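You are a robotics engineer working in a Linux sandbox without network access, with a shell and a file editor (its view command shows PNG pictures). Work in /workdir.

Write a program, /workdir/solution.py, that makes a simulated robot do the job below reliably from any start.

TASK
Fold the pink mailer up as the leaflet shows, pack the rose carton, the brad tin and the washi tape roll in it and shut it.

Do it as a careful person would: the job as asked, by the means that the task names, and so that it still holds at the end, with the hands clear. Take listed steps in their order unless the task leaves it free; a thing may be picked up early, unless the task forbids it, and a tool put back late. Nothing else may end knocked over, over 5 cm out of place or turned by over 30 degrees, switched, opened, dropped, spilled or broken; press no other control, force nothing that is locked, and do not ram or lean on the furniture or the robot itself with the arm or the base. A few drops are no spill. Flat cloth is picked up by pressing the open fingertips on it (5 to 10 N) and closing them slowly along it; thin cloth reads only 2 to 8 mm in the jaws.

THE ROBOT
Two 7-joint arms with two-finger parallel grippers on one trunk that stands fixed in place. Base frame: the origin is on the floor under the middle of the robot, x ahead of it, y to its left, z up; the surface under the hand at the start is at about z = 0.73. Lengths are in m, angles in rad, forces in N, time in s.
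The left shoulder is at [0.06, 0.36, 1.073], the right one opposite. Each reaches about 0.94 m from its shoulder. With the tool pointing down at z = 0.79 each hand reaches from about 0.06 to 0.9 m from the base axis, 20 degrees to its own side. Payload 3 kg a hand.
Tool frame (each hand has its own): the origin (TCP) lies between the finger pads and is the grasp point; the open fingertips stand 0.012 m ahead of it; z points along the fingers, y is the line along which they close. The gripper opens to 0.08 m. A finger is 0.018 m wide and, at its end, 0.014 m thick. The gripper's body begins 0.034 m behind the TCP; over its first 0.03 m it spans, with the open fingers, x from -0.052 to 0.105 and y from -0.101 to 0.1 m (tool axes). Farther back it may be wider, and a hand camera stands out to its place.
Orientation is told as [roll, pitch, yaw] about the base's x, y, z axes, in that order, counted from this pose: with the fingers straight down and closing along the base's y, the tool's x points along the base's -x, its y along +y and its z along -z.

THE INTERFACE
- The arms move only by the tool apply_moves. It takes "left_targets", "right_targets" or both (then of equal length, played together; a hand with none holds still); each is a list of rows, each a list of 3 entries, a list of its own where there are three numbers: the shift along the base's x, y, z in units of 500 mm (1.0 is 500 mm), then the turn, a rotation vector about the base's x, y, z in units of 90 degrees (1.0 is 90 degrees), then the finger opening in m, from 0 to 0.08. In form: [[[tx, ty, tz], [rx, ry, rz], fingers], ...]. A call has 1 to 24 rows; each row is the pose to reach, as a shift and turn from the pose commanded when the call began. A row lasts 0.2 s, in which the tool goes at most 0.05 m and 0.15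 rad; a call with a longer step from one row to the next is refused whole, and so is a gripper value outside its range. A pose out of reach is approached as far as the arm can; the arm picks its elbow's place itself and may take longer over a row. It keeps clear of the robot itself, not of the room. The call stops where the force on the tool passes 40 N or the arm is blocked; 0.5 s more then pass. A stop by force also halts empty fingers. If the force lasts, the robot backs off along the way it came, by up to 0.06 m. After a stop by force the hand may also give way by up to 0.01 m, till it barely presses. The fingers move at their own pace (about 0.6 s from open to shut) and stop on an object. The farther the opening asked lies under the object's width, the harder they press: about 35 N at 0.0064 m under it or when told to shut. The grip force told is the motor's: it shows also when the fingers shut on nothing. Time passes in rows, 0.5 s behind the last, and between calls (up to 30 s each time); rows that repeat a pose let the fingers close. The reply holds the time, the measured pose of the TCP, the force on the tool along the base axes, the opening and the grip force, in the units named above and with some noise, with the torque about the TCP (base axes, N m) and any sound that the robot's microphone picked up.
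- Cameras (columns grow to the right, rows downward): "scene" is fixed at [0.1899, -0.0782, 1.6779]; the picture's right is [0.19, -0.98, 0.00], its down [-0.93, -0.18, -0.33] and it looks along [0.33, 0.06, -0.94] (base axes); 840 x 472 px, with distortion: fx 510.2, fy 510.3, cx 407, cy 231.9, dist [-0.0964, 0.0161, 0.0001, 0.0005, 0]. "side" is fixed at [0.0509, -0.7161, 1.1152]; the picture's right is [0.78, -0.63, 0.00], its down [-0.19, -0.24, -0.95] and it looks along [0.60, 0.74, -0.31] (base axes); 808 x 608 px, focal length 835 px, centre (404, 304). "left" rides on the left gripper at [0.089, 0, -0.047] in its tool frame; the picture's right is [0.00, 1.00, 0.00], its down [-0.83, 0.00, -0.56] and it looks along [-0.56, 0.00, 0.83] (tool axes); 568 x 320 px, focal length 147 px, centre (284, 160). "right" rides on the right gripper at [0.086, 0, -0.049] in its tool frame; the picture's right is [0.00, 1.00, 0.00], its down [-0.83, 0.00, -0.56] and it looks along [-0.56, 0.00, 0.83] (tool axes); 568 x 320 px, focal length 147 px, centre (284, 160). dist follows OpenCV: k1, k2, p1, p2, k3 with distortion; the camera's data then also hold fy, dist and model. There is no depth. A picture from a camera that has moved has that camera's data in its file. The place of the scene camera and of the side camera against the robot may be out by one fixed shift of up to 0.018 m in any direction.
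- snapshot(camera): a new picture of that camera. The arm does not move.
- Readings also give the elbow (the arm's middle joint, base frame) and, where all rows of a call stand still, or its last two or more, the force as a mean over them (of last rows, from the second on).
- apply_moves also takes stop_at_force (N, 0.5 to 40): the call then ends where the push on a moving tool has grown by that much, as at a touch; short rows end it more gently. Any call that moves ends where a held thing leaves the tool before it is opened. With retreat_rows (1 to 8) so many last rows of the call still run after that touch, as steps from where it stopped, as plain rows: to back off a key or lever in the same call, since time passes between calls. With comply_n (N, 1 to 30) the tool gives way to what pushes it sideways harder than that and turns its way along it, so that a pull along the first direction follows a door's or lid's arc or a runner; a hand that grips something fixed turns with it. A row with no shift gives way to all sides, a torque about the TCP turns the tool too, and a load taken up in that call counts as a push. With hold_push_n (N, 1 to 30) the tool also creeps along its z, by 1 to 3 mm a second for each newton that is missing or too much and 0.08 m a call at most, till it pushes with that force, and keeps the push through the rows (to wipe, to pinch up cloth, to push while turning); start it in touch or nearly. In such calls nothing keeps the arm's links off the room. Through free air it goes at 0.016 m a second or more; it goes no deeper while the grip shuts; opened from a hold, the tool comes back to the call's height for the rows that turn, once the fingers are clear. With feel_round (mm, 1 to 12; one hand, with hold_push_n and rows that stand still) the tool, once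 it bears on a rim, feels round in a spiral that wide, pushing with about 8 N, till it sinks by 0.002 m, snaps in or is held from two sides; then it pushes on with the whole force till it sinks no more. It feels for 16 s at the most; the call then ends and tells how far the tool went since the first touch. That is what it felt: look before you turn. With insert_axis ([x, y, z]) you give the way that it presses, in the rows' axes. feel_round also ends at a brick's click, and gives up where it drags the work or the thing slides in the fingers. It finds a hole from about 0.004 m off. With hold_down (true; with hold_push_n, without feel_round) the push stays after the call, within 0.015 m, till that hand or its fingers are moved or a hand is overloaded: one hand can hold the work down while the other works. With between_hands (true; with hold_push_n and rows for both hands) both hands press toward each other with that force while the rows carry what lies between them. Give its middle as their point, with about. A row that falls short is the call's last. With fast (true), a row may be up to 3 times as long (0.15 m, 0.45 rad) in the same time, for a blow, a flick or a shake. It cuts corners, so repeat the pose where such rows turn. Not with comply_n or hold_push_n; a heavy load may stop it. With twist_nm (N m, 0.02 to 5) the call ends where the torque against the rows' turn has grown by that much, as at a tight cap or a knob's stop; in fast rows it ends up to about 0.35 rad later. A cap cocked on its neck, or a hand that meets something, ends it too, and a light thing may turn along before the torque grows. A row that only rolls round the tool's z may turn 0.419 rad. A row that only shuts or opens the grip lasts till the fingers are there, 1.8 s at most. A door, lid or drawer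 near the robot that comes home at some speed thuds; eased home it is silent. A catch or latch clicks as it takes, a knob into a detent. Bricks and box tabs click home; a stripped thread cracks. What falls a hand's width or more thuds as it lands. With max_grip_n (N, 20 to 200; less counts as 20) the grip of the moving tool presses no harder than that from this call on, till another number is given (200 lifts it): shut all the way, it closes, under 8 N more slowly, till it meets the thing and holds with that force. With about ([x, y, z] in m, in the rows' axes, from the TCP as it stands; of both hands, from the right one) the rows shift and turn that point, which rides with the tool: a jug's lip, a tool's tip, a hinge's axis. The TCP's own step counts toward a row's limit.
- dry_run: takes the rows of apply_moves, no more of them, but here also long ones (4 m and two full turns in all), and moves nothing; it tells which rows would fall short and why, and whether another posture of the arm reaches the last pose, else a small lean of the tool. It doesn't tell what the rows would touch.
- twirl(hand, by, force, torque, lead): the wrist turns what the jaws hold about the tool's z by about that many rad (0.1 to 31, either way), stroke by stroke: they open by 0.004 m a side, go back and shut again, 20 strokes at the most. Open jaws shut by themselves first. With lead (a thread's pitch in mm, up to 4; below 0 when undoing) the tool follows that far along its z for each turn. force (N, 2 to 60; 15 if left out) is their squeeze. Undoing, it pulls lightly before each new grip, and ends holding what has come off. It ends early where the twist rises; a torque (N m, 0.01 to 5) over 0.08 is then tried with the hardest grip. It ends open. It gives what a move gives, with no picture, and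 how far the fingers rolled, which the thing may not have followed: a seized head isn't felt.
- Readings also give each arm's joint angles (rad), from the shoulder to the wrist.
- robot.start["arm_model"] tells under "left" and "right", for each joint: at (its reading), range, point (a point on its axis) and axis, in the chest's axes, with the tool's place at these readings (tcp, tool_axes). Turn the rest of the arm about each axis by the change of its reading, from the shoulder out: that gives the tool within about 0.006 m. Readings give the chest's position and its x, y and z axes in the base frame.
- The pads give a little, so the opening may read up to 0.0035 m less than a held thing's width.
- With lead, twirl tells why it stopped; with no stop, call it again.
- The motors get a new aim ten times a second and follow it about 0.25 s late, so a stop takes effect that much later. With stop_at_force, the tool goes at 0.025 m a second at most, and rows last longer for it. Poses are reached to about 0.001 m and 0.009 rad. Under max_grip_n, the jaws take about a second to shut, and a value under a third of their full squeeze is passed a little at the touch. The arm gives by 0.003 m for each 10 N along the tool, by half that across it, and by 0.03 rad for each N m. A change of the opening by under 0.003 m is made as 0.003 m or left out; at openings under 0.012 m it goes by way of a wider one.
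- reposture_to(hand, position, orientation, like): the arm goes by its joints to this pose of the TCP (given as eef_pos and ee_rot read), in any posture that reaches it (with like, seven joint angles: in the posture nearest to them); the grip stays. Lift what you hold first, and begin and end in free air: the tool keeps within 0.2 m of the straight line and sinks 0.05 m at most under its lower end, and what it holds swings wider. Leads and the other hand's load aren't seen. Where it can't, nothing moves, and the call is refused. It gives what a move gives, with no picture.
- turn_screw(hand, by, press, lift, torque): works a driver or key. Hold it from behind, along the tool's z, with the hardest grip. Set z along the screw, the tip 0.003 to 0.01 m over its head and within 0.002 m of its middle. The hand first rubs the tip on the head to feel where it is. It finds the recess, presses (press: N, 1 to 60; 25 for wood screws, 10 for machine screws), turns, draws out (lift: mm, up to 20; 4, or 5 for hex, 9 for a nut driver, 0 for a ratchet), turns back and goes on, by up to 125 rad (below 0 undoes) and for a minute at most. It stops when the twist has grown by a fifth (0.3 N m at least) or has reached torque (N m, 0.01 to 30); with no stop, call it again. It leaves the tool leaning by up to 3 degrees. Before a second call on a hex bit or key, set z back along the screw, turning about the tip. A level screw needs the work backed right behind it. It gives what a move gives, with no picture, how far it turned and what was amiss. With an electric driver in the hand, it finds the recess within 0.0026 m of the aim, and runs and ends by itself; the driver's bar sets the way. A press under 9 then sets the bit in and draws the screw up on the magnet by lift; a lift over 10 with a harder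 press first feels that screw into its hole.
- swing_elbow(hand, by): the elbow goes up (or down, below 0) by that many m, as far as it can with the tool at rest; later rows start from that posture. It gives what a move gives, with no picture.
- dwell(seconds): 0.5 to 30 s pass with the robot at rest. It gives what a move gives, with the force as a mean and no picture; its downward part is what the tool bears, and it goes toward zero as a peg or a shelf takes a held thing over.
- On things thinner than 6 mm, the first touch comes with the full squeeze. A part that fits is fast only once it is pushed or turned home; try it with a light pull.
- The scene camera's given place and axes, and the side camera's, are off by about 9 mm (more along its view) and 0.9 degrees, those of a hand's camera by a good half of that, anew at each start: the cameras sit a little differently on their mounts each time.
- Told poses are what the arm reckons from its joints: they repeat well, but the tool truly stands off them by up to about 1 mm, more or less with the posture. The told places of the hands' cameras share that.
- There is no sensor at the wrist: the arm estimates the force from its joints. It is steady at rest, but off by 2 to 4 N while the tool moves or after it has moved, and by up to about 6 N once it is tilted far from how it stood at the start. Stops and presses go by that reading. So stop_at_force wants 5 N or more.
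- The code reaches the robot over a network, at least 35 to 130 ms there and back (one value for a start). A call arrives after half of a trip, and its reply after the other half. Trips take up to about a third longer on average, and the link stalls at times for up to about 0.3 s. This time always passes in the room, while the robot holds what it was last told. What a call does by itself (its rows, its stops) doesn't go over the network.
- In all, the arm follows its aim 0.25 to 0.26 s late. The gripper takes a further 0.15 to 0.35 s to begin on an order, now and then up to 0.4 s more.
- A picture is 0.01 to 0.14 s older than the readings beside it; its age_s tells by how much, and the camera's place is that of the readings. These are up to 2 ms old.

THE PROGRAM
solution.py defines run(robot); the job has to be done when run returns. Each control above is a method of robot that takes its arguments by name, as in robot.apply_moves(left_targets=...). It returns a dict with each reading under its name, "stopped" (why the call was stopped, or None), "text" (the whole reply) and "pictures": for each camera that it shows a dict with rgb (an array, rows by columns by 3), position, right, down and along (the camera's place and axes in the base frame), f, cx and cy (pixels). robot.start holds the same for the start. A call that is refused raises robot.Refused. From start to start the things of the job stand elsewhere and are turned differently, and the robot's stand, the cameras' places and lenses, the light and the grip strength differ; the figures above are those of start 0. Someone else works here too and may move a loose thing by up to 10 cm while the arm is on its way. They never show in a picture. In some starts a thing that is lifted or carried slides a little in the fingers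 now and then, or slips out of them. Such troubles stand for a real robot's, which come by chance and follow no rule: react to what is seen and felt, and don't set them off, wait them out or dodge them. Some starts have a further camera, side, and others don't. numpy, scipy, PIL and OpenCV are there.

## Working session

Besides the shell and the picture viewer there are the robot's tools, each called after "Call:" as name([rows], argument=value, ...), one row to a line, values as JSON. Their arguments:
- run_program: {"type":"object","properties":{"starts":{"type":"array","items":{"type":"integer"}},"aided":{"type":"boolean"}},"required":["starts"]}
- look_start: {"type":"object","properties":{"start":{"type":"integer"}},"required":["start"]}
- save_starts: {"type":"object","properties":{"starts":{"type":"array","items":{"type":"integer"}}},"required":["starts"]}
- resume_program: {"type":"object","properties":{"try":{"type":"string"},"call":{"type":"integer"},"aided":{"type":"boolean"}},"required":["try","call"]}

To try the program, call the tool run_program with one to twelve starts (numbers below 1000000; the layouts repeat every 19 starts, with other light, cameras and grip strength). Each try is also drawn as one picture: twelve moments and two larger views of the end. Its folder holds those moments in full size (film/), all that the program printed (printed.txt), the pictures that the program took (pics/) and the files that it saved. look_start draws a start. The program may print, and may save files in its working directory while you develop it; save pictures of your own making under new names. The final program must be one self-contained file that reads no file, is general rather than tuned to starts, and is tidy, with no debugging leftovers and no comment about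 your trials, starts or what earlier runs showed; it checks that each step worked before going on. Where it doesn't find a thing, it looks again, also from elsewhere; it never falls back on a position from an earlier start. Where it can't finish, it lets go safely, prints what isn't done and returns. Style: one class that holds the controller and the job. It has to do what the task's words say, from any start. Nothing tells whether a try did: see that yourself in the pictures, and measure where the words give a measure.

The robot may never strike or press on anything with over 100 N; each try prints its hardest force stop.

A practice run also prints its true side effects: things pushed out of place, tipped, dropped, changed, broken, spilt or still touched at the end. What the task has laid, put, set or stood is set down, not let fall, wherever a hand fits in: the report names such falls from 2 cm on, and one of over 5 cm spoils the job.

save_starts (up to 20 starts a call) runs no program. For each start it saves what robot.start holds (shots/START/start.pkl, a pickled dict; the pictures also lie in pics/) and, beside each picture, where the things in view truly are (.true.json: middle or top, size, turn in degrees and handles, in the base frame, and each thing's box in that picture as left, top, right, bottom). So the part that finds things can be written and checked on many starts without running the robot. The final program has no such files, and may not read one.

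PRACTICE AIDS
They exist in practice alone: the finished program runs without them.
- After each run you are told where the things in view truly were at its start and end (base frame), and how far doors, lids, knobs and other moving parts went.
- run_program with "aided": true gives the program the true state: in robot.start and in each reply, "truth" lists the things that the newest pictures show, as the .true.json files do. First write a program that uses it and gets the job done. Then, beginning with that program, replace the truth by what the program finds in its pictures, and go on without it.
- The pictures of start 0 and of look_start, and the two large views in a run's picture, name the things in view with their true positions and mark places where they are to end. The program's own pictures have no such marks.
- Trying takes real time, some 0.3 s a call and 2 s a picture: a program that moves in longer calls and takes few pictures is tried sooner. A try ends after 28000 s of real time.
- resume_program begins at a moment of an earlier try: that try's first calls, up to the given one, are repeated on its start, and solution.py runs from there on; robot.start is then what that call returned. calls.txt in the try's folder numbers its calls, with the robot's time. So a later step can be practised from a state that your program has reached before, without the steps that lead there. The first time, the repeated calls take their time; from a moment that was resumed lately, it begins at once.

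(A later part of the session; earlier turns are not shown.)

Call:
run_program(starts=[116,105,108,111,112,100,101,109,102,115,117,103], aided=true)

```text
start 116: the program ran to its end; ended at 851 s after 570 calls; force stops 1, the hardest at 43 N; side effects: none; picture: runs/071_start116/film.png
truly, at the start (base frame, m): pink mailer middle [0.393, -0.012, 0.731], turned -97.0 degrees; rose carton middle [0.567, 0.254, 0.746], turned -95.0 degrees; pink mailer inside top [0.397, -0.012, 0.733], turned -97.0 degrees; brad tin middle [0.479, 0.271, 0.746], turned -101.0 degrees; washi tape roll middle [0.39, 0.288, 0.746], turned -101.0 degrees; pink mailer right lid wing middle [0.535, -0.121, 0.731], turned to 0.0 degrees (shut 90.0, open 0.0); pink mailer lid middle [0.546, -0.031, 0.731], turned to -0.0 degrees (shut 90.0, open 0.0); pink mailer right back ear middle [0.456, -0.123, 0.731], turned to 0.0 degrees (shut 90.0, open 0.0); pink mailer tuck flap middle [0.618, -0.04, 0.731], turned to -0.0 degrees (shut 90.0, open 0.0); pink mailer back wall middle [0.47, -0.021, 0.731], turned to -0.0 degrees (shut 90.0, open 0.0); pink mailer left lid wing middle [0.558, 0.059, 0.731], turned to 0.0 degrees (shut 90.0, open 0.0); pink mailer right outer wall middle [0.379, -0.121, 0.731], turned to -0.0 degrees (shut 90.0, open 0.0); pink mailer right wall top middle [0.375, -0.15, 0.731], turned to -0.0 degrees (shut 90.0, open 0.0); pink mailer right inner wall middle [0.372, -0.179, 0.731], turned to -0.0 degrees (shut 90.0, open 0.0); pink mailer left back ear middle [0.481, 0.08, 0.731], turned to 0.0 degrees (shut 90.0, open 0.0); mailer leaflet middle [0.778, 0.091, 0.863], turned -95.0 degrees
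truly, at the end (base frame, m): pink mailer middle [0.436, -0.065, 0.732], turned -76.0 degrees; rose carton middle [0.443, -0.02, 0.744], turned 13.0 degrees; pink mailer inside top [0.44, -0.064, 0.733], turned -76.0 degrees; brad tin middle [0.459, -0.078, 0.743], turned -93.0 degrees; washi tape roll middle [0.415, -0.066, 0.743], turned -93.0 degrees; pink mailer left wall top middle [0.417, 0.013, 0.784], turned to 94.9 degrees (shut 90.0, open 0.0); pink mailer right wall top middle [0.455, -0.143, 0.785], turned to 89.4 degrees (shut 90.0, open 0.0); pink mailer left outer wall middle [0.416, 0.016, 0.758], turned to 89.5 degrees (shut 90.0, open 0.0); pink mailer left back ear middle [0.445, 0.02, 0.756], turned to 89.4 degrees (shut 90.0, open 0.0); pink mailer right front ear middle [0.427, -0.15, 0.757], turned to 89.4 degrees (shut 90.0, open 0.0); pink mailer left lid wing middle [0.42, 0.004, 0.763], turned to 92.9 degrees (shut 90.0, open 0.0); pink mailer right outer wall middle [0.456, -0.146, 0.758], turned to 89.5 degrees (shut 90.0, open 0.0); pink mailer left inner wall middle [0.418, 0.009, 0.758], turned to 84.3 degrees (shut 90.0, open 0.0); pink mailer right inner wall middle [0.454, -0.139, 0.759], turned to 89.8 degrees (shut 90.0, open 0.0); pink mailer right lid wing middle [0.453, -0.13, 0.764], turned to 103.2 degrees (shut 90.0, open 0.0); pink mailer left front ear middle [0.388, 0.006, 0.757], turned to 89.4 degrees (shut 90.0, open 0.0)
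truly, parts that move: pink mailer right lid wing turns from 90 (shut) to 0 (open) degrees: 0 at the start, -0.5 to 172 on the way, 103.2 at the end; pink mailer lid turns from 90 (shut) to 0 (open) degrees: -0 at the start, -64.8 to 91.5 on the way, 91.5 at the end; pink mailer right back ear turns from 90 (shut) to 0 (open) degrees: 0 at the start, -11.3 to 116.3 on the way, 89.4 at the end; pink mailer tuck flap turns from 90 (shut) to 0 (open) degrees: -0 at the start, -0 to 112.3 on the way, 88 at the end; pink mailer back wall turns from 90 (shut) to 0 (open) degrees: -0 at the start, -0 to 149.2 on the way, 91.2 at the end; pink mailer left lid wing turns from 90 (shut) to 0 (open) degrees: 0 at the start, -20.7 to 172 on the way, 92.9 at the end; pink mailer right outer wall turns from 90 (shut) to 0 (open) degrees: -0 at the start, -0.1 to 90.9 on the way, 89.5 at the end; pink mailer right wall top turns from 90 (shut) to 0 (open) degrees: -0 at the start, -0 to 98.8 on the way, 89.4 at the end
The mailer is folded, packed and shut.

start 105: the program ran to its end; ended at 768 s after 540 calls; force stops 0; side effects: none; picture: runs/071_start105/film.png
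truly, at the start (base frame, m): pink mailer middle [0.334, -0.061, 0.731], turned -78.0 degrees; rose carton middle [0.476, 0.39, 0.746], turned 4.0 degrees; pink mailer inside top [0.338, -0.06, 0.733], turned -78.0 degrees; brad tin middle [0.472, 0.3, 0.746], turned -2.0 degrees; washi tape roll middle [0.469, 0.21, 0.746], turned -2.0 degrees; small project board middle [0.472, 0.3, 0.733], turned -2.0 degrees; pink mailer back wall middle [0.41, -0.045, 0.731], turned to -0.0 degrees (shut 90.0, open 0.0); pink mailer lid middle [0.485, -0.03, 0.731], turned to -0.0 degrees (shut 90.0, open 0.0); pink mailer left back ear middle [0.388, 0.055, 0.731], turned to 0.0 degrees (shut 90.0, open 0.0); pink mailer right back ear middle [0.429, -0.146, 0.731], turned to 0.0 degrees (shut 90.0, open 0.0); pink mailer left lid wing middle [0.467, 0.06, 0.731], turned to 0.0 degrees (shut 90.0, open 0.0); pink mailer right lid wing middle [0.504, -0.119, 0.731], turned to 0.0 degrees (shut 90.0, open 0.0); pink mailer left outer wall middle [0.311, 0.047, 0.731], turned to -0.0 degrees (shut 90.0, open 0.0); pink mailer right outer wall middle [0.356, -0.169, 0.731], turned to -0.0 degrees (shut 90.0, open 0.0); pink mailer tuck flap middle [0.556, -0.015, 0.731], turned to -0.0 degrees (shut 90.0, open 0.0); pink mailer left wall top middle [0.305, 0.076, 0.731], turned to -0.0 degrees (shut 90.0, open 0.0)
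truly, at the end (base frame, m): pink mailer middle [0.436, -0.058, 0.732], turned -91.0 degrees; rose carton middle [0.456, -0.021, 0.744], turned 0.0 degrees; pink mailer inside top [0.44, -0.058, 0.733], turned -91.0 degrees; brad tin middle [0.459, -0.083, 0.743], turned -6.0 degrees; washi tape roll middle [0.419, -0.062, 0.743], turned -11.0 degrees; pink mailer left wall top middle [0.437, 0.022, 0.784], turned to 94.9 degrees (shut 90.0, open 0.0); pink mailer right wall top middle [0.434, -0.139, 0.785], turned to 87.9 degrees (shut 90.0, open 0.0); pink mailer left outer wall middle [0.437, 0.025, 0.758], turned to 89.5 degrees (shut 90.0, open 0.0); pink mailer left lid wing middle [0.437, 0.013, 0.763], turned to 91.9 degrees (shut 90.0, open 0.0); pink mailer right outer wall middle [0.434, -0.142, 0.758], turned to 89.5 degrees (shut 90.0, open 0.0); pink mailer left inner wall middle [0.437, 0.018, 0.758], turned to 84.3 degrees (shut 90.0, open 0.0); pink mailer left front ear middle [0.407, 0.022, 0.757], turned to 89.4 degrees (shut 90.0, open 0.0); pink mailer right inner wall middle [0.434, -0.135, 0.759], turned to 91.4 degrees (shut 90.0, open 0.0); pink mailer right lid wing middle [0.435, -0.126, 0.764], turned to 103.2 degrees (shut 90.0, open 0.0); pink mailer left back ear middle [0.466, 0.021, 0.756], turned to 89.4 degrees (shut 90.0, open 0.0); pink mailer right front ear middle [0.405, -0.138, 0.757], turned to 89.4 degrees (shut 90.0, open 0.0)
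truly, parts that move: pink mailer back wall turns from 90 (shut) to 0 (open) degrees: -0 at the start, -0 to 150 on the way, 91.1 at the end; pink mailer lid turns from 90 (shut) to 0 (open) degrees: -0 at the start, -66.3 to 91.5 on the way, 91.5 at the end; pink mailer left back ear turns from 90 (shut) to 0 (open) degrees: 0 at the start, -29.2 to 114 on the way, 89.4 at the end; pink mailer right back ear turns from 90 (shut) to 0 (open) degrees: 0 at the start, -13.1 to 114.3 on the way, 89.4 at the end; pink mailer left lid wing turns from 90 (shut) to 0 (open) degrees: 0 at the start, -1.6 to 172 on the way, 91.9 at the end; pink mailer right lid wing turns from 90 (shut) to 0 (open) degrees: 0 at the start, -0.3 to 172 on the way, 103.2 at the end; pink mailer left outer wall turns from 90 (shut) to 0 (open) degrees: -0 at the start, -0 to 90.5 on the way, 89.5 at the end; pink mailer right outer wall turns from 90 (shut) to 0 (open) degrees: -0 at the start, -0.1 to 90.7 on the way, 89.5 at the end
The mailer is folded, packed and shut.

start 108: the program ran to its end; ended at 755 s after 528 calls; force stops 1, the hardest at 40 N; side effects: none; picture: runs/071_start108/film.png
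truly, at the start (base frame, m): pink mailer middle [0.475, -0.059, 0.731], turned -173.0 degrees; rose carton middle [0.489, 0.405, 0.746], turned -5.0 degrees; pink mailer inside top [0.476, -0.063, 0.733], turned -173.0 degrees; brad tin middle [0.471, 0.317, 0.746], turned -11.0 degrees; washi tape roll middle [0.454, 0.229, 0.746], turned -11.0 degrees; small project board middle [0.471, 0.317, 0.733], turned -11.0 degrees; pink mailer front wall middle [0.466, 0.018, 0.731], turned to 0.0 degrees (shut 90.0, open 0.0); pink mailer back wall middle [0.484, -0.137, 0.731], turned to -0.0 degrees (shut 90.0, open 0.0); pink mailer left outer wall middle [0.584, -0.046, 0.731], turned to -0.0 degrees (shut 90.0, open 0.0); pink mailer left front ear middle [0.568, 0.029, 0.731], turned to -0.0 degrees (shut 90.0, open 0.0); pink mailer right outer wall middle [0.366, -0.072, 0.731], turned to -0.0 degrees (shut 90.0, open 0.0); pink mailer right front ear middle [0.365, 0.005, 0.731], turned to -0.0 degrees (shut 90.0, open 0.0); pink mailer left wall top middle [0.614, -0.043, 0.731], turned to -0.0 degrees (shut 90.0, open 0.0); pink mailer left back ear middle [0.586, -0.123, 0.731], turned to 0.0 degrees (shut 90.0, open 0.0); pink mailer right back ear middle [0.383, -0.147, 0.731], turned to 0.0 degrees (shut 90.0, open 0.0); pink mailer right wall top middle [0.336, -0.076, 0.731], turned to -0.0 degrees (shut 90.0, open 0.0)
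truly, at the end (base frame, m): pink mailer middle [0.44, -0.057, 0.732], turned -91.0 degrees; rose carton middle [0.462, -0.02, 0.744], turned 0.0 degrees; pink mailer inside top [0.444, -0.057, 0.733], turned -91.0 degrees; brad tin middle [0.464, -0.083, 0.743], turned -13.0 degrees; washi tape roll middle [0.423, -0.063, 0.743], turned -17.0 degrees; pink mailer left wall top middle [0.441, 0.024, 0.784], turned to 94.9 degrees (shut 90.0, open 0.0); pink mailer right wall top middle [0.438, -0.137, 0.785], turned to 89.4 degrees (shut 90.0, open 0.0); pink mailer left outer wall middle [0.441, 0.027, 0.758], turned to 89.5 degrees (shut 90.0, open 0.0); pink mailer right outer wall middle [0.438, -0.14, 0.758], turned to 89.5 degrees (shut 90.0, open 0.0); pink mailer left lid wing middle [0.442, 0.014, 0.764], turned to 93.0 degrees (shut 90.0, open 0.0); pink mailer left front ear middle [0.412, 0.024, 0.757], turned to 89.4 degrees (shut 90.0, open 0.0); pink mailer left inner wall middle [0.441, 0.02, 0.758], turned to 84.3 degrees (shut 90.0, open 0.0); pink mailer right inner wall middle [0.438, -0.133, 0.759], turned to 89.8 degrees (shut 90.0, open 0.0); pink mailer right lid wing middle [0.44, -0.124, 0.764], turned to 103.2 degrees (shut 90.0, open 0.0); pink mailer right front ear middle [0.409, -0.136, 0.757], turned to 89.4 degrees (shut 90.0, open 0.0); pink mailer right back ear middle [0.467, -0.137, 0.756], turned to 89.4 degrees (shut 90.0, open 0.0)
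truly, parts that move: pink mailer front wall turns from 90 (shut) to 0 (open) degrees: 0 at the start, 0 to 146.6 on the way, 89.5 at the end; pink mailer back wall turns from 90 (shut) to 0 (open) degrees: -0 at the start, -0 to 149.7 on the way, 90.4 at the end; pink mailer left outer wall turns from 90 (shut) to 0 (open) degrees: -0 at the start, -0 to 90.5 on the way, 89.5 at the end; pink mailer left front ear turns from 90 (shut) to 0 (open) degrees: -0 at the start, -26.2 to 121 on the way, 89.4 at the end; pink mailer right outer wall turns from 90 (shut) to 0 (open) degrees: -0 at the start, -0 to 90.6 on the way, 89.5 at the end; pink mailer right front ear turns from 90 (shut) to 0 (open) degrees: -0 at the start, -26.2 to 113.9 on the way, 89.4 at the end; pink mailer left wall top turns from 90 (shut) to 0 (open) degrees: -0 at the start, -0 to 99.3 on the way, 94.9 at the end; pink mailer left back ear turns from 90 (shut) to 0 (open) degrees: 0 at the start, -28 to 117.4 on the way, 89.4 at the end
The mailer is folded, packed and shut.

start 111: the program ran to its end; ended at 820 s after 566 calls; force stops 1, the hardest at 40 N; side effects: none; picture: runs/071_start111/film.png
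truly, at the start (base frame, m): pink mailer middle [0.371, -0.012, 0.731], turned -91.0 degrees; rose carton middle [0.585, 0.293, 0.746], turned -90.0 degrees; pink mailer inside top [0.375, -0.012, 0.733], turned -91.0 degrees; brad tin middle [0.495, 0.302, 0.746], turned -96.0 degrees; washi tape roll middle [0.406, 0.311, 0.746], turned -96.0 degrees; small project board middle [0.495, 0.302, 0.733], turned -96.0 degrees; pink mailer back wall middle [0.449, -0.013, 0.731], turned to -0.0 degrees (shut 90.0, open 0.0); pink mailer lid middle [0.525, -0.014, 0.731], turned to -0.0 degrees (shut 90.0, open 0.0); pink mailer left lid wing middle [0.528, 0.077, 0.731], turned to 0.0 degrees (shut 90.0, open 0.0); pink mailer left back ear middle [0.449, 0.089, 0.731], turned to 0.0 degrees (shut 90.0, open 0.0); pink mailer tuck flap middle [0.598, -0.015, 0.731], turned to -0.0 degrees (shut 90.0, open 0.0); pink mailer right lid wing middle [0.525, -0.105, 0.731], turned to 0.0 degrees (shut 90.0, open 0.0); pink mailer right back ear middle [0.446, -0.115, 0.731], turned to 0.0 degrees (shut 90.0, open 0.0); pink mailer left outer wall middle [0.373, 0.098, 0.731], turned to -0.0 degrees (shut 90.0, open 0.0); pink mailer left wall top middle [0.373, 0.128, 0.731], turned to -0.0 degrees (shut 90.0, open 0.0); pink mailer right outer wall middle [0.369, -0.122, 0.731], turned to -0.0 degrees (shut 90.0, open 0.0)
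truly, at the end (base frame, m): pink mailer middle [0.44, -0.062, 0.731], turned -90.0 degrees; rose carton middle [0.459, -0.025, 0.743], turned 1.0 degrees; pink mailer inside top [0.444, -0.062, 0.733], turned -90.0 degrees; brad tin middle [0.465, -0.087, 0.743], turned -98.0 degrees; washi tape roll middle [0.425, -0.067, 0.743], turned -97.0 degrees; pink mailer left wall top middle [0.44, 0.019, 0.784], turned to 94.8 degrees (shut 90.0, open 0.0); pink mailer right wall top middle [0.441, -0.142, 0.785], turned to 89.5 degrees (shut 90.0, open 0.0); pink mailer left outer wall middle [0.44, 0.022, 0.758], turned to 89.5 degrees (shut 90.0, open 0.0); pink mailer left lid wing middle [0.441, 0.009, 0.763], turned to 93.0 degrees (shut 90.0, open 0.0); pink mailer right outer wall middle [0.441, -0.145, 0.758], turned to 89.5 degrees (shut 90.0, open 0.0); pink mailer left inner wall middle [0.44, 0.015, 0.758], turned to 84.4 degrees (shut 90.0, open 0.0); pink mailer left front ear middle [0.41, 0.018, 0.757], turned to 89.4 degrees (shut 90.0, open 0.0); pink mailer right inner wall middle [0.441, -0.138, 0.759], turned to 89.7 degrees (shut 90.0, open 0.0); pink mailer right lid wing middle [0.441, -0.129, 0.764], turned to 103.2 degrees (shut 90.0, open 0.0); pink mailer left back ear middle [0.468, 0.019, 0.756], turned to 89.4 degrees (shut 90.0, open 0.0); pink mailer right front ear middle [0.411, -0.142, 0.757], turned to 89.4 degrees (shut 90.0, open 0.0)
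truly, parts that move: pink mailer back wall turns from 90 (shut) to 0 (open) degrees: -0 at the start, -0 to 149.8 on the way, 91.2 at the end; pink mailer lid turns from 90 (shut) to 0 (open) degrees: -0 at the start, -65.8 to 91.5 on the way, 91.5 at the end; pink mailer left lid wing turns from 90 (shut) to 0 (open) degrees: 0 at the start, -1.5 to 172 on the way, 93 at the end; pink mailer left back ear turns from 90 (shut) to 0 (open) degrees: 0 at the start, -28.4 to 117.4 on the way, 89.4 at the end; pink mailer tuck flap turns from 90 (shut) to 0 (open) degrees: -0 at the start, -0 to 114.3 on the way, 88 at the end; pink mailer right lid wing turns from 90 (shut) to 0 (open) degrees: 0 at the start, -0.8 to 172 on the way, 103.2 at the end; pink mailer right back ear turns from 90 (shut) to 0 (open) degrees: 0 at the start, -12.5 to 116 on the way, 89.4 at the end; pink mailer left outer wall turns from 90 (shut) to 0 (open) degrees: -0 at the start, -0 to 90.5 on the way, 89.5 at the end
The mailer is folded, packed and shut.

start 112: the program ran to its end; ended at 398 s after 333 calls; force stops 6, the hardest at 62 N; side effects: tee basket was pushed out of place; picture: runs/071_start112/film.png
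truly, at the start (base frame, m): pink mailer middle [0.426, -0.082, 0.731], turned -173.0 degrees; rose carton middle [0.472, 0.169, 0.746], turned 177.0 degrees; pink mailer inside top [0.427, -0.086, 0.733], turned -173.0 degrees; brad tin middle [0.486, 0.258, 0.746], turned 171.0 degrees; washi tape roll middle [0.501, 0.347, 0.746], turned 171.0 degrees; small project board middle [0.486, 0.258, 0.733], turned 171.0 degrees; pink mailer left back ear middle [0.537, -0.145, 0.731], turned to 0.0 degrees (shut 90.0, open 0.0); pink mailer left wall top middle [0.565, -0.065, 0.731], turned to -0.0 degrees (shut 90.0, open 0.0); pink mailer left outer wall middle [0.535, -0.068, 0.731], turned to -0.0 degrees (shut 90.0, open 0.0); pink mailer left inner wall middle [0.594, -0.061, 0.731], turned to -0.0 degrees (shut 90.0, open 0.0); pink mailer left lid wing middle [0.535, -0.225, 0.731], turned to 0.0 degrees (shut 90.0, open 0.0); pink mailer back wall middle [0.436, -0.159, 0.731], turned to -0.0 degrees (shut 90.0, open 0.0); pink mailer left front ear middle [0.518, 0.007, 0.731], turned to -0.0 degrees (shut 90.0, open 0.0); pink mailer lid middle [0.445, -0.235, 0.731], turned to -0.0 degrees (shut 90.0, open 0.0); pink mailer front wall middle [0.417, -0.005, 0.731], turned to 0.0 degrees (shut 90.0, open 0.0); pink mailer tuck flap middle [0.454, -0.307, 0.731], turned to -0.0 degrees (shut 90.0, open 0.0)
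truly, at the end (base frame, m): pink mailer middle [0.556, -0.047, 0.731], turned -180.0 degrees; rose carton middle [0.472, 0.169, 0.746], turned 177.0 degrees; pink mailer inside top [0.556, -0.051, 0.733], turned -180.0 degrees; brad tin middle [0.486, 0.258, 0.746], turned 171.0 degrees; washi tape roll middle [0.501, 0.347, 0.746], turned 171.0 degrees; pink mailer tuck flap middle [0.557, -0.227, 0.848], turned to 1.3 degrees (shut 90.0, open 0.0); pink mailer lid middle [0.556, -0.178, 0.794], turned to 18.6 degrees (shut 90.0, open 0.0); pink mailer right lid wing middle [0.465, -0.179, 0.794], turned to 0.1 degrees (shut 90.0, open 0.0); pink mailer left lid wing middle [0.647, -0.178, 0.794], turned to 0.4 degrees (shut 90.0, open 0.0); pink mailer front wall middle [0.556, 0.011, 0.757], turned to 76.5 degrees (shut 90.0, open 0.0); pink mailer back wall middle [0.556, -0.122, 0.744], turned to 28.8 degrees (shut 90.0, open 0.0); pink mailer left front ear middle [0.657, 0.015, 0.755], turned to -11.2 degrees (shut 90.0, open 0.0); pink mailer right front ear middle [0.454, 0.014, 0.755], turned to -11.2 degrees (shut 90.0, open 0.0); pink mailer left back ear middle [0.658, -0.12, 0.744], turned to 0.5 degrees (shut 90.0, open 0.0); pink mailer right back ear middle [0.454, -0.121, 0.744], turned to 0.2 degrees (shut 90.0, open 0.0); small project board middle [0.486, 0.258, 0.733], turned 171.0 degrees
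truly, parts that move: pink mailer left back ear turns from 90 (shut) to 0 (open) degrees: 0 at the start, 0 to 0.5 on the way, 0.5 at the end; pink mailer left wall top turns from 90 (shut) to 0 (open) degrees: -0 at the start, -0 to 0.1 on the way, 0.1 at the end; pink mailer left outer wall turns from 90 (shut) to 0 (open) degrees: -0 at the start, -0 to 0.5 on the way, 0.4 at the end; pink mailer left inner wall turns from 90 (shut) to 0 (open) degrees: -0 at the start, -0 to -0 on the way, 0 at the end; pink mailer left lid wing turns from 90 (shut) to 0 (open) degrees: 0 at the start, 0 to 0.4 on the way, 0.4 at the end; pink mailer back wall turns from 90 (shut) to 0 (open) degrees: -0 at the start, -0 to 71.8 on the way, 28.8 at the end; pink mailer left front ear turns from 90 (shut) to 0 (open) degrees: -0 at the start, -27 to 0.2 on the way, -11.2 at the end; pink mailer lid turns from 90 (shut) to 0 (open) degrees: -0 at the start, -0 to 40.3 on the way, 18.6 at the end
Not done: could not raise the back wall

start 100: the program ran to its end; ended at 881 s after 607 calls; force stops 1, the hardest at 44 N; side effects: none; picture: runs/071_start100/film.png
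truly, at the start (base frame, m): pink mailer middle [0.463, -0.127, 0.731], turned -36.0 degrees; rose carton middle [0.62, 0.23, 0.746], turned -84.0 degrees; pink mailer inside top [0.465, -0.124, 0.733], turned -36.0 degrees; brad tin middle [0.53, 0.23, 0.746], turned -90.0 degrees; washi tape roll middle [0.44, 0.231, 0.746], turned -90.0 degrees; small project board middle [0.53, 0.23, 0.733], turned -90.0 degrees; pink mailer right inner wall middle [0.599, -0.227, 0.731], turned to -0.0 degrees (shut 90.0, open 0.0); pink mailer right wall top middle [0.576, -0.21, 0.731], turned to -0.0 degrees (shut 90.0, open 0.0); pink mailer right back ear middle [0.591, -0.126, 0.731], turned to 0.0 degrees (shut 90.0, open 0.0); pink mailer right outer wall middle [0.552, -0.192, 0.731], turned to -0.0 degrees (shut 90.0, open 0.0); mailer leaflet middle [0.886, -0.086, 0.863], turned -90.0 degrees; pink mailer right lid wing middle [0.628, -0.056, 0.731], turned to 0.0 degrees (shut 90.0, open 0.0); pink mailer left lid wing middle [0.481, 0.052, 0.731], turned to 0.0 degrees (shut 90.0, open 0.0); pink mailer right front ear middle [0.5, -0.249, 0.731], turned to -0.0 degrees (shut 90.0, open 0.0); pink mailer tuck flap middle [0.597, 0.056, 0.731], turned to -0.0 degrees (shut 90.0, open 0.0); pink mailer back wall middle [0.509, -0.064, 0.731], turned to -0.0 degrees (shut 90.0, open 0.0)
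truly, at the end (base frame, m): pink mailer middle [0.427, -0.063, 0.732], turned -77.0 degrees; rose carton middle [0.432, -0.021, 0.744], turned 15.0 degrees; pink mailer inside top [0.431, -0.062, 0.733], turned -77.0 degrees; brad tin middle [0.451, -0.083, 0.743], turned -84.0 degrees; washi tape roll middle [0.405, -0.071, 0.743], turned -81.0 degrees; pink mailer left wall top middle [0.409, 0.015, 0.784], turned to 94.9 degrees (shut 90.0, open 0.0); pink mailer right wall top middle [0.445, -0.141, 0.785], turned to 89.7 degrees (shut 90.0, open 0.0); pink mailer left outer wall middle [0.408, 0.019, 0.758], turned to 89.5 degrees (shut 90.0, open 0.0); pink mailer left lid wing middle [0.412, 0.008, 0.764], turned to 88.8 degrees (shut 90.0, open 0.0); pink mailer left back ear middle [0.437, 0.022, 0.756], turned to 89.4 degrees (shut 90.0, open 0.0); pink mailer right front ear middle [0.416, -0.147, 0.757], turned to 89.4 degrees (shut 90.0, open 0.0); pink mailer left inner wall middle [0.41, 0.012, 0.758], turned to 84.3 degrees (shut 90.0, open 0.0); pink mailer right outer wall middle [0.445, -0.144, 0.758], turned to 89.5 degrees (shut 90.0, open 0.0); pink mailer right inner wall middle [0.444, -0.137, 0.759], turned to 89.5 degrees (shut 90.0, open 0.0); pink mailer right lid wing middle [0.443, -0.129, 0.764], turned to 103.2 degrees (shut 90.0, open 0.0); pink mailer left front ear middle [0.38, 0.009, 0.757], turned to 89.4 degrees (shut 90.0, open 0.0)
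truly, parts that move: pink mailer right inner wall turns from 90 (shut) to 0 (open) degrees: -0 at the start, -0 to 100.6 on the way, 89.5 at the end; pink mailer right wall top turns from 90 (shut) to 0 (open) degrees: -0 at the start, -0 to 99.3 on the way, 89.7 at the end; pink mailer right back ear turns from 90 (shut) to 0 (open) degrees: 0 at the start, -14.4 to 114.9 on the way, 89.4 at the end; pink mailer right outer wall turns from 90 (shut) to 0 (open) degrees: -0 at the start, -0.1 to 90.6 on the way, 89.5 at the end; pink mailer right lid wing turns from 90 (shut) to 0 (open) degrees: 0 at the start, -0.4 to 172 on the way, 103.2 at the end; pink mailer left lid wing turns from 90 (shut) to 0 (open) degrees: 0 at the start, -28.4 to 172 on the way, 88.8 at the end; pink mailer right front ear turns from 90 (shut) to 0 (open) degrees: -0 at the start, -28.2 to 115.3 on the way, 89.4 at the end; pink mailer tuck flap turns from 90 (shut) to 0 (open) degrees: -0 at the start, -0 to 109.4 on the way, 88 at the end
The mailer is folded, packed and shut.

start 101: the program ran to its end; ended at 854 s after 585 calls; force stops 1, the hardest at 40 N; side effects: none; picture: runs/071_start101/film.png
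truly, at the start (base frame, m): pink mailer middle [0.463, -0.129, 0.731], turned -77.0 degrees; rose carton middle [0.435, 0.184, 0.746], turned 128.0 degrees; pink mailer inside top [0.467, -0.128, 0.733], turned -77.0 degrees; brad tin middle [0.511, 0.231, 0.746], turned 122.0 degrees; washi tape roll middle [0.588, 0.279, 0.746], turned 122.0 degrees; pink mailer back wall middle [0.539, -0.111, 0.731], turned to -0.0 degrees (shut 90.0, open 0.0); pink mailer right lid wing middle [0.635, -0.182, 0.731], turned to 0.0 degrees (shut 90.0, open 0.0); pink mailer lid middle [0.614, -0.094, 0.731], turned to -0.0 degrees (shut 90.0, open 0.0); pink mailer right back ear middle [0.561, -0.211, 0.731], turned to 0.0 degrees (shut 90.0, open 0.0); small project board middle [0.511, 0.231, 0.733], turned 122.0 degrees; pink mailer tuck flap middle [0.684, -0.077, 0.731], turned to -0.0 degrees (shut 90.0, open 0.0); pink mailer right outer wall middle [0.488, -0.236, 0.731], turned to -0.0 degrees (shut 90.0, open 0.0); pink mailer right wall top middle [0.495, -0.265, 0.731], turned to -0.0 degrees (shut 90.0, open 0.0); pink mailer left lid wing middle [0.594, -0.005, 0.731], turned to 0.0 degrees (shut 90.0, open 0.0); pink mailer left back ear middle [0.515, -0.012, 0.731], turned to 0.0 degrees (shut 90.0, open 0.0); pink mailer right inner wall middle [0.502, -0.293, 0.731], turned to -0.0 degrees (shut 90.0, open 0.0)
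truly, at the end (base frame, m): pink mailer middle [0.439, -0.119, 0.732], turned -91.0 degrees; rose carton middle [0.46, -0.081, 0.744], turned 179.0 degrees; pink mailer inside top [0.443, -0.119, 0.733], turned -91.0 degrees; brad tin middle [0.462, -0.143, 0.743], turned 116.0 degrees; washi tape roll middle [0.422, -0.123, 0.743], turned 119.0 degrees; pink mailer right wall top middle [0.438, -0.199, 0.785], turned to 89.6 degrees (shut 90.0, open 0.0); pink mailer left wall top middle [0.44, -0.039, 0.784], turned to 94.9 degrees (shut 90.0, open 0.0); pink mailer right outer wall middle [0.438, -0.203, 0.758], turned to 89.5 degrees (shut 90.0, open 0.0); pink mailer left outer wall middle [0.44, -0.036, 0.758], turned to 89.5 degrees (shut 90.0, open 0.0); pink mailer right inner wall middle [0.438, -0.196, 0.759], turned to 89.6 degrees (shut 90.0, open 0.0); pink mailer right lid wing middle [0.439, -0.187, 0.764], turned to 103.2 degrees (shut 90.0, open 0.0); pink mailer left lid wing middle [0.441, -0.048, 0.763], turned to 91.7 degrees (shut 90.0, open 0.0); pink mailer right front ear middle [0.409, -0.199, 0.757], turned to 89.4 degrees (shut 90.0, open 0.0); pink mailer left inner wall middle [0.44, -0.043, 0.758], turned to 84.3 degrees (shut 90.0, open 0.0); pink mailer left front ear middle [0.41, -0.039, 0.757], turned to 89.4 degrees (shut 90.0, open 0.0); pink mailer right back ear middle [0.467, -0.2, 0.756], turned to 89.4 degrees (shut 90.0, open 0.0)
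truly, parts that move: pink mailer back wall turns from 90 (shut) to 0 (open) degrees: -0 at the start, -0 to 148.6 on the way, 91.2 at the end; pink mailer right lid wing turns from 90 (shut) to 0 (open) degrees: 0 at the start, -0.5 to 172 on the way, 103.2 at the end; pink mailer lid turns from 90 (shut) to 0 (open) degrees: -0 at the start, -64.5 to 91.5 on the way, 91.5 at the end; pink mailer right back ear turns from 90 (shut) to 0 (open) degrees: 0 at the start, -10.5 to 116.7 on the way, 89.4 at the end; pink mailer tuck flap turns from 90 (shut) to 0 (open) degrees: -0 at the start, -0 to 110.7 on the way, 88 at the end; pink mailer right outer wall turns from 90 (shut) to 0 (open) degrees: -0 at the start, -0 to 90.7 on the way, 89.5 at the end; pink mailer right wall top turns from 90 (shut) to 0 (open) degrees: -0 at the start, -0 to 98.2 on the way, 89.6 at the end; pink mailer left lid wing turns from 90 (shut) to 0 (open) degrees: 0 at the start, -1.9 to 172 on the way, 91.7 at the end
The mailer is folded, packed and shut.

start 109: the program ran to its end; ended at 876 s after 611 calls; force stops 2, the hardest at 43 N; side effects: none; picture: runs/071_start109/film.png
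truly, at the start (base frame, m): pink mailer middle [0.479, -0.14, 0.731], turned -40.0 degrees; rose carton middle [0.452, 0.185, 0.746], turned 156.0 degrees; pink mailer inside top [0.482, -0.137, 0.733], turned -40.0 degrees; brad tin middle [0.497, 0.263, 0.746], turned 150.0 degrees; washi tape roll middle [0.542, 0.341, 0.746], turned 150.0 degrees; small project board middle [0.497, 0.263, 0.733], turned 150.0 degrees; pink mailer right outer wall middle [0.563, -0.211, 0.731], turned to -0.0 degrees (shut 90.0, open 0.0); pink mailer right wall top middle [0.586, -0.23, 0.731], turned to -0.0 degrees (shut 90.0, open 0.0); pink mailer right inner wall middle [0.608, -0.249, 0.731], turned to -0.0 degrees (shut 90.0, open 0.0); pink mailer right front ear middle [0.508, -0.264, 0.731], turned to -0.0 degrees (shut 90.0, open 0.0); pink mailer right back ear middle [0.607, -0.147, 0.731], turned to 0.0 degrees (shut 90.0, open 0.0); pink mailer front wall middle [0.429, -0.199, 0.731], turned to 0.0 degrees (shut 90.0, open 0.0); pink mailer back wall middle [0.53, -0.08, 0.731], turned to -0.0 degrees (shut 90.0, open 0.0); pink mailer right lid wing middle [0.649, -0.08, 0.731], turned to 0.0 degrees (shut 90.0, open 0.0); pink mailer lid middle [0.579, -0.022, 0.731], turned to -0.0 degrees (shut 90.0, open 0.0); pink mailer left outer wall middle [0.395, -0.068, 0.731], turned to -0.0 degrees (shut 90.0, open 0.0)
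truly, at the end (base frame, m): pink mailer middle [0.411, -0.13, 0.732], turned -83.0 degrees; rose carton middle [0.421, -0.087, 0.743], turned -173.0 degrees; pink mailer inside top [0.415, -0.129, 0.733], turned -83.0 degrees; brad tin middle [0.433, -0.15, 0.743], turned 150.0 degrees; washi tape roll middle [0.387, -0.131, 0.743], turned 148.0 degrees; pink mailer left lid wing middle [0.4, -0.041, 0.793], turned to -26.3 degrees (shut 90.0, open 0.0); pink mailer right wall top middle [0.421, -0.209, 0.785], turned to 89.4 degrees (shut 90.0, open 0.0); pink mailer left wall top middle [0.401, -0.05, 0.784], turned to 94.9 degrees (shut 90.0, open 0.0); pink mailer right outer wall middle [0.421, -0.213, 0.758], turned to 89.5 degrees (shut 90.0, open 0.0); pink mailer right lid wing middle [0.42, -0.198, 0.766], turned to 99.5 degrees (shut 90.0, open 0.0); pink mailer right front ear middle [0.392, -0.213, 0.757], turned to 89.4 degrees (shut 90.0, open 0.0); pink mailer right inner wall middle [0.42, -0.206, 0.759], turned to 89.8 degrees (shut 90.0, open 0.0); pink mailer left outer wall middle [0.4, -0.047, 0.758], turned to 89.4 degrees (shut 90.0, open 0.0); pink mailer right back ear middle [0.45, -0.206, 0.756], turned to 89.4 degrees (shut 90.0, open 0.0); pink mailer left back ear middle [0.429, -0.047, 0.756], turned to 89.4 degrees (shut 90.0, open 0.0); pink mailer left inner wall middle [0.401, -0.054, 0.758], turned to 84.3 degrees (shut 90.0, open 0.0)
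truly, parts that move: pink mailer right outer wall turns from 90 (shut) to 0 (open) degrees: -0 at the start, -0.1 to 90.8 on the way, 89.5 at the end; pink mailer right wall top turns from 90 (shut) to 0 (open) degrees: -0 at the start, -0 to 98.8 on the way, 89.4 at the end; pink mailer right inner wall turns from 90 (shut) to 0 (open) degrees: -0 at the start, -0 to 107.8 on the way, 89.8 at the end; pink mailer right front ear turns from 90 (shut) to 0 (open) degrees: -0 at the start, -24.3 to 116.7 on the way, 89.4 at the end; pink mailer right back ear turns from 90 (shut) to 0 (open) degrees: 0 at the start, -13.4 to 115.2 on the way, 89.4 at the end; pink mailer front wall turns from 90 (shut) to 0 (open) degrees: 0 at the start, -0.1 to 145.9 on the way, 89.5 at the end; pink mailer back wall turns from 90 (shut) to 0 (open) degrees: -0 at the start, -0 to 149.9 on the way, 90.5 at the end; pink mailer right lid wing turns from 90 (shut) to 0 (open) degrees: 0 at the start, -0.2 to 172 on the way, 99.5 at the end
The mailer is folded, packed and shut.

start 102: the program ran to its end; ended at 782 s after 542 calls; force stops 0; side effects: none; picture: runs/071_start102/film.png
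truly, at the start (base frame, m): pink mailer middle [0.542, -0.197, 0.731], turned -74.0 degrees; rose carton middle [0.576, 0.264, 0.746], turned 51.0 degrees; pink mailer inside top [0.545, -0.196, 0.733], turned -74.0 degrees; brad tin middle [0.64, 0.201, 0.746], turned 45.0 degrees; washi tape roll middle [0.704, 0.137, 0.746], turned 45.0 degrees; pink mailer right outer wall middle [0.572, -0.303, 0.731], turned to -0.0 degrees (shut 90.0, open 0.0); pink mailer right wall top middle [0.58, -0.331, 0.731], turned to -0.0 degrees (shut 90.0, open 0.0); pink mailer right inner wall middle [0.588, -0.359, 0.731], turned to -0.0 degrees (shut 90.0, open 0.0); pink mailer right back ear middle [0.644, -0.274, 0.731], turned to 0.0 degrees (shut 90.0, open 0.0); pink mailer right front ear middle [0.496, -0.317, 0.731], turned to -0.0 degrees (shut 90.0, open 0.0); small project board middle [0.64, 0.201, 0.733], turned 45.0 degrees; pink mailer back wall middle [0.617, -0.175, 0.731], turned to -0.0 degrees (shut 90.0, open 0.0); pink mailer front wall middle [0.467, -0.219, 0.731], turned to 0.0 degrees (shut 90.0, open 0.0); pink mailer right lid wing middle [0.716, -0.242, 0.731], turned to 0.0 degrees (shut 90.0, open 0.0); pink mailer lid middle [0.69, -0.154, 0.731], turned to -0.0 degrees (shut 90.0, open 0.0); pink mailer left inner wall middle [0.495, -0.035, 0.731], turned to -0.0 degrees (shut 90.0, open 0.0)
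truly, at the end (base frame, m): pink mailer middle [0.447, -0.099, 0.732], turned -94.0 degrees; rose carton middle [0.467, -0.063, 0.744], turned 177.0 degrees; pink mailer inside top [0.451, -0.1, 0.733], turned -94.0 degrees; brad tin middle [0.467, -0.125, 0.743], turned 39.0 degrees; washi tape roll middle [0.429, -0.102, 0.743], turned 40.0 degrees; pink mailer left wall top middle [0.452, -0.019, 0.784], turned to 94.9 degrees (shut 90.0, open 0.0); pink mailer right wall top middle [0.441, -0.179, 0.785], turned to 89.5 degrees (shut 90.0, open 0.0); pink mailer left outer wall middle [0.453, -0.016, 0.758], turned to 89.5 degrees (shut 90.0, open 0.0); pink mailer right outer wall middle [0.441, -0.183, 0.758], turned to 89.5 degrees (shut 90.0, open 0.0); pink mailer left lid wing middle [0.453, -0.028, 0.764], turned to 91.2 degrees (shut 90.0, open 0.0); pink mailer left front ear middle [0.423, -0.017, 0.757], turned to 89.4 degrees (shut 90.0, open 0.0); pink mailer right inner wall middle [0.441, -0.176, 0.759], turned to 89.7 degrees (shut 90.0, open 0.0); pink mailer left inner wall middle [0.452, -0.023, 0.758], turned to 84.3 degrees (shut 90.0, open 0.0); pink mailer right lid wing middle [0.443, -0.167, 0.764], turned to 103.2 degrees (shut 90.0, open 0.0); pink mailer right back ear middle [0.47, -0.181, 0.756], turned to 89.4 degrees (shut 90.0, open 0.0); pink mailer right front ear middle [0.412, -0.177, 0.757], turned to 89.4 degrees (shut 90.0, open 0.0)
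truly, parts that move: pink mailer right outer wall turns from 90 (shut) to 0 (open) degrees: -0 at the start, -0.1 to 90.6 on the way, 89.5 at the end; pink mailer right wall top turns from 90 (shut) to 0 (open) degrees: -0 at the start, -0 to 98.9 on the way, 89.5 at the end; pink mailer right inner wall turns from 90 (shut) to 0 (open) degrees: -0 at the start, -0 to 107.9 on the way, 89.7 at the end; pink mailer right back ear turns from 90 (shut) to 0 (open) degrees: 0 at the start, -12.6 to 111.9 on the way, 89.4 at the end; pink mailer right front ear turns from 90 (shut) to 0 (open) degrees: -0 at the start, -24.4 to 114.4 on the way, 89.4 at the end; pink mailer back wall turns from 90 (shut) to 0 (open) degrees: -0 at the start, -0 to 149.4 on the way, 90.5 at the end; pink mailer front wall turns from 90 (shut) to 0 (open) degrees: 0 at the start, 0 to 145.9 on the way, 89.6 at the end; pink mailer right lid wing turns from 90 (shut) to 0 (open) degrees: 0 at the start, 0 to 172 on the way, 103.2 at the end
The mailer is folded, packed and shut.

start 115: the program ran to its end; ended at 828 s after 568 calls; force stops 1, the hardest at 40 N; side effects: none; picture: runs/071_start115/film.png
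truly, at the start (base frame, m): pink mailer middle [0.561, -0.198, 0.731], turned -61.0 degrees; rose carton middle [0.611, 0.267, 0.746], turned 56.0 degrees; pink mailer inside top [0.564, -0.196, 0.733], turned -61.0 degrees; brad tin middle [0.68, 0.209, 0.746], turned 50.0 degrees; washi tape roll middle [0.748, 0.151, 0.746], turned 50.0 degrees; pink mailer front wall middle [0.493, -0.236, 0.731], turned to 0.0 degrees (shut 90.0, open 0.0); pink mailer left front ear middle [0.445, -0.146, 0.731], turned to -0.0 degrees (shut 90.0, open 0.0); pink mailer right front ear middle [0.543, -0.325, 0.731], turned to -0.0 degrees (shut 90.0, open 0.0); pink mailer left outer wall middle [0.508, -0.102, 0.731], turned to -0.0 degrees (shut 90.0, open 0.0); pink mailer right outer wall middle [0.614, -0.295, 0.731], turned to -0.0 degrees (shut 90.0, open 0.0); pink mailer back wall middle [0.629, -0.161, 0.731], turned to -0.0 degrees (shut 90.0, open 0.0); pink mailer left wall top middle [0.494, -0.076, 0.731], turned to -0.0 degrees (shut 90.0, open 0.0); pink mailer right wall top middle [0.628, -0.321, 0.731], turned to -0.0 degrees (shut 90.0, open 0.0); pink mailer left back ear middle [0.579, -0.072, 0.731], turned to 0.0 degrees (shut 90.0, open 0.0); pink mailer right back ear middle [0.677, -0.251, 0.731], turned to 0.0 degrees (shut 90.0, open 0.0); pink mailer left inner wall middle [0.48, -0.05, 0.731], turned to -0.0 degrees (shut 90.0, open 0.0)
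truly, at the end (base frame, m): pink mailer middle [0.495, -0.095, 0.731], turned -91.0 degrees; rose carton middle [0.514, -0.058, 0.743], turned 179.0 degrees; pink mailer inside top [0.499, -0.095, 0.733], turned -91.0 degrees; brad tin middle [0.519, -0.12, 0.743], turned 46.0 degrees; washi tape roll middle [0.479, -0.1, 0.743], turned 47.0 degrees; pink mailer right wall top middle [0.494, -0.175, 0.785], turned to 89.8 degrees (shut 90.0, open 0.0); pink mailer left wall top middle [0.496, -0.015, 0.784], turned to 94.8 degrees (shut 90.0, open 0.0); pink mailer right outer wall middle [0.494, -0.179, 0.758], turned to 89.5 degrees (shut 90.0, open 0.0); pink mailer left outer wall middle [0.496, -0.012, 0.758], turned to 89.5 degrees (shut 90.0, open 0.0); pink mailer left lid wing middle [0.497, -0.024, 0.763], turned to 92.5 degrees (shut 90.0, open 0.0); pink mailer right inner wall middle [0.494, -0.172, 0.759], turned to 89.4 degrees (shut 90.0, open 0.0); pink mailer right lid wing middle [0.495, -0.163, 0.764], turned to 103.3 degrees (shut 90.0, open 0.0); pink mailer left inner wall middle [0.496, -0.019, 0.758], turned to 84.4 degrees (shut 90.0, open 0.0); pink mailer left front ear middle [0.467, -0.015, 0.757], turned to 89.4 degrees (shut 90.0, open 0.0); pink mailer right front ear middle [0.464, -0.175, 0.757], turned to 89.4 degrees (shut 90.0, open 0.0); pink mailer right back ear middle [0.523, -0.176, 0.756], turned to 89.4 degrees (shut 90.0, open 0.0)
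truly, parts that move: pink mailer front wall turns from 90 (shut) to 0 (open) degrees: 0 at the start, 0 to 147 on the way, 89.3 at the end; pink mailer left front ear turns from 90 (shut) to 0 (open) degrees: -0 at the start, -27.7 to 115.2 on the way, 89.4 at the end; pink mailer right front ear turns from 90 (shut) to 0 (open) degrees: -0 at the start, -27.7 to 116.3 on the way, 89.4 at the end; pink mailer left outer wall turns from 90 (shut) to 0 (open) degrees: -0 at the start, -0 to 90.5 on the way, 89.5 at the end; pink mailer right outer wall turns from 90 (shut) to 0 (open) degrees: -0 at the start, -0.2 to 90.6 on the way, 89.5 at the end; pink mailer back wall turns from 90 (shut) to 0 (open) degrees: -0 at the start, -0.1 to 156 on the way, 91.1 at the end; pink mailer left wall top turns from 90 (shut) to 0 (open) degrees: -0 at the start, -0 to 99.3 on the way, 94.8 at the end; pink mailer right wall top turns from 90 (shut) to 0 (open) degrees: -0 at the start, -0 to 98.7 on the way, 89.8 at the end
The mailer is folded, packed and shut.

start 117: the program ran to its end; ended at 994 s after 666 calls; force stops 1, the hardest at 48 N; side effects: none; picture: runs/071_start117/film.png
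truly, at the start (base frame, m): pink mailer middle [0.376, -0.173, 0.731], turned -69.0 degrees; rose carton middle [0.463, 0.204, 0.746], turned 60.0 degrees; pink mailer inside top [0.379, -0.171, 0.733], turned -69.0 degrees; brad tin middle [0.536, 0.151, 0.746], turned 54.0 degrees; washi tape roll middle [0.608, 0.097, 0.746], turned 54.0 degrees; small project board middle [0.536, 0.151, 0.733], turned 54.0 degrees; pink mailer right lid wing middle [0.553, -0.203, 0.731], turned to 0.0 degrees (shut 90.0, open 0.0); pink mailer left lid wing middle [0.488, -0.032, 0.731], turned to 0.0 degrees (shut 90.0, open 0.0); pink mailer right back ear middle [0.484, -0.241, 0.731], turned to 0.0 degrees (shut 90.0, open 0.0); pink mailer right inner wall middle [0.436, -0.33, 0.731], turned to -0.0 degrees (shut 90.0, open 0.0); pink mailer right wall top middle [0.425, -0.303, 0.731], turned to -0.0 degrees (shut 90.0, open 0.0); pink mailer right outer wall middle [0.415, -0.275, 0.731], turned to -0.0 degrees (shut 90.0, open 0.0); pink mailer lid middle [0.52, -0.118, 0.731], turned to -0.0 degrees (shut 90.0, open 0.0); pink mailer left back ear middle [0.411, -0.05, 0.731], turned to 0.0 degrees (shut 90.0, open 0.0); pink mailer tuck flap middle [0.588, -0.092, 0.731], turned to -0.0 degrees (shut 90.0, open 0.0); pink mailer back wall middle [0.449, -0.145, 0.731], turned to -0.0 degrees (shut 90.0, open 0.0)
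truly, at the end (base frame, m): pink mailer middle [0.433, -0.203, 0.732], turned -107.0 degrees; rose carton middle [0.467, -0.166, 0.744], turned 163.0 degrees; pink mailer inside top [0.437, -0.204, 0.733], turned -107.0 degrees; brad tin middle [0.454, -0.231, 0.743], turned 28.0 degrees; washi tape roll middle [0.425, -0.198, 0.743], turned 31.0 degrees; pink mailer right wall top middle [0.41, -0.28, 0.785], turned to 89.6 degrees (shut 90.0, open 0.0); pink mailer left wall top middle [0.456, -0.126, 0.784], turned to 94.9 degrees (shut 90.0, open 0.0); pink mailer left front ear middle [0.428, -0.118, 0.757], turned to 89.4 degrees (shut 90.0, open 0.0); pink mailer right back ear middle [0.437, -0.288, 0.756], turned to 89.4 degrees (shut 90.0, open 0.0); pink mailer right outer wall middle [0.409, -0.283, 0.758], turned to 89.5 degrees (shut 90.0, open 0.0); pink mailer left outer wall middle [0.457, -0.123, 0.758], turned to 89.5 degrees (shut 90.0, open 0.0); pink mailer right lid wing middle [0.413, -0.271, 0.763], turned to 92.7 degrees (shut 90.0, open 0.0); pink mailer right inner wall middle [0.411, -0.276, 0.759], turned to 89.6 degrees (shut 90.0, open 0.0); pink mailer left lid wing middle [0.454, -0.136, 0.763], turned to 96.7 degrees (shut 90.0, open 0.0); pink mailer left inner wall middle [0.455, -0.13, 0.758], turned to 84.3 degrees (shut 90.0, open 0.0); pink mailer right front ear middle [0.382, -0.271, 0.757], turned to 89.4 degrees (shut 90.0, open 0.0)
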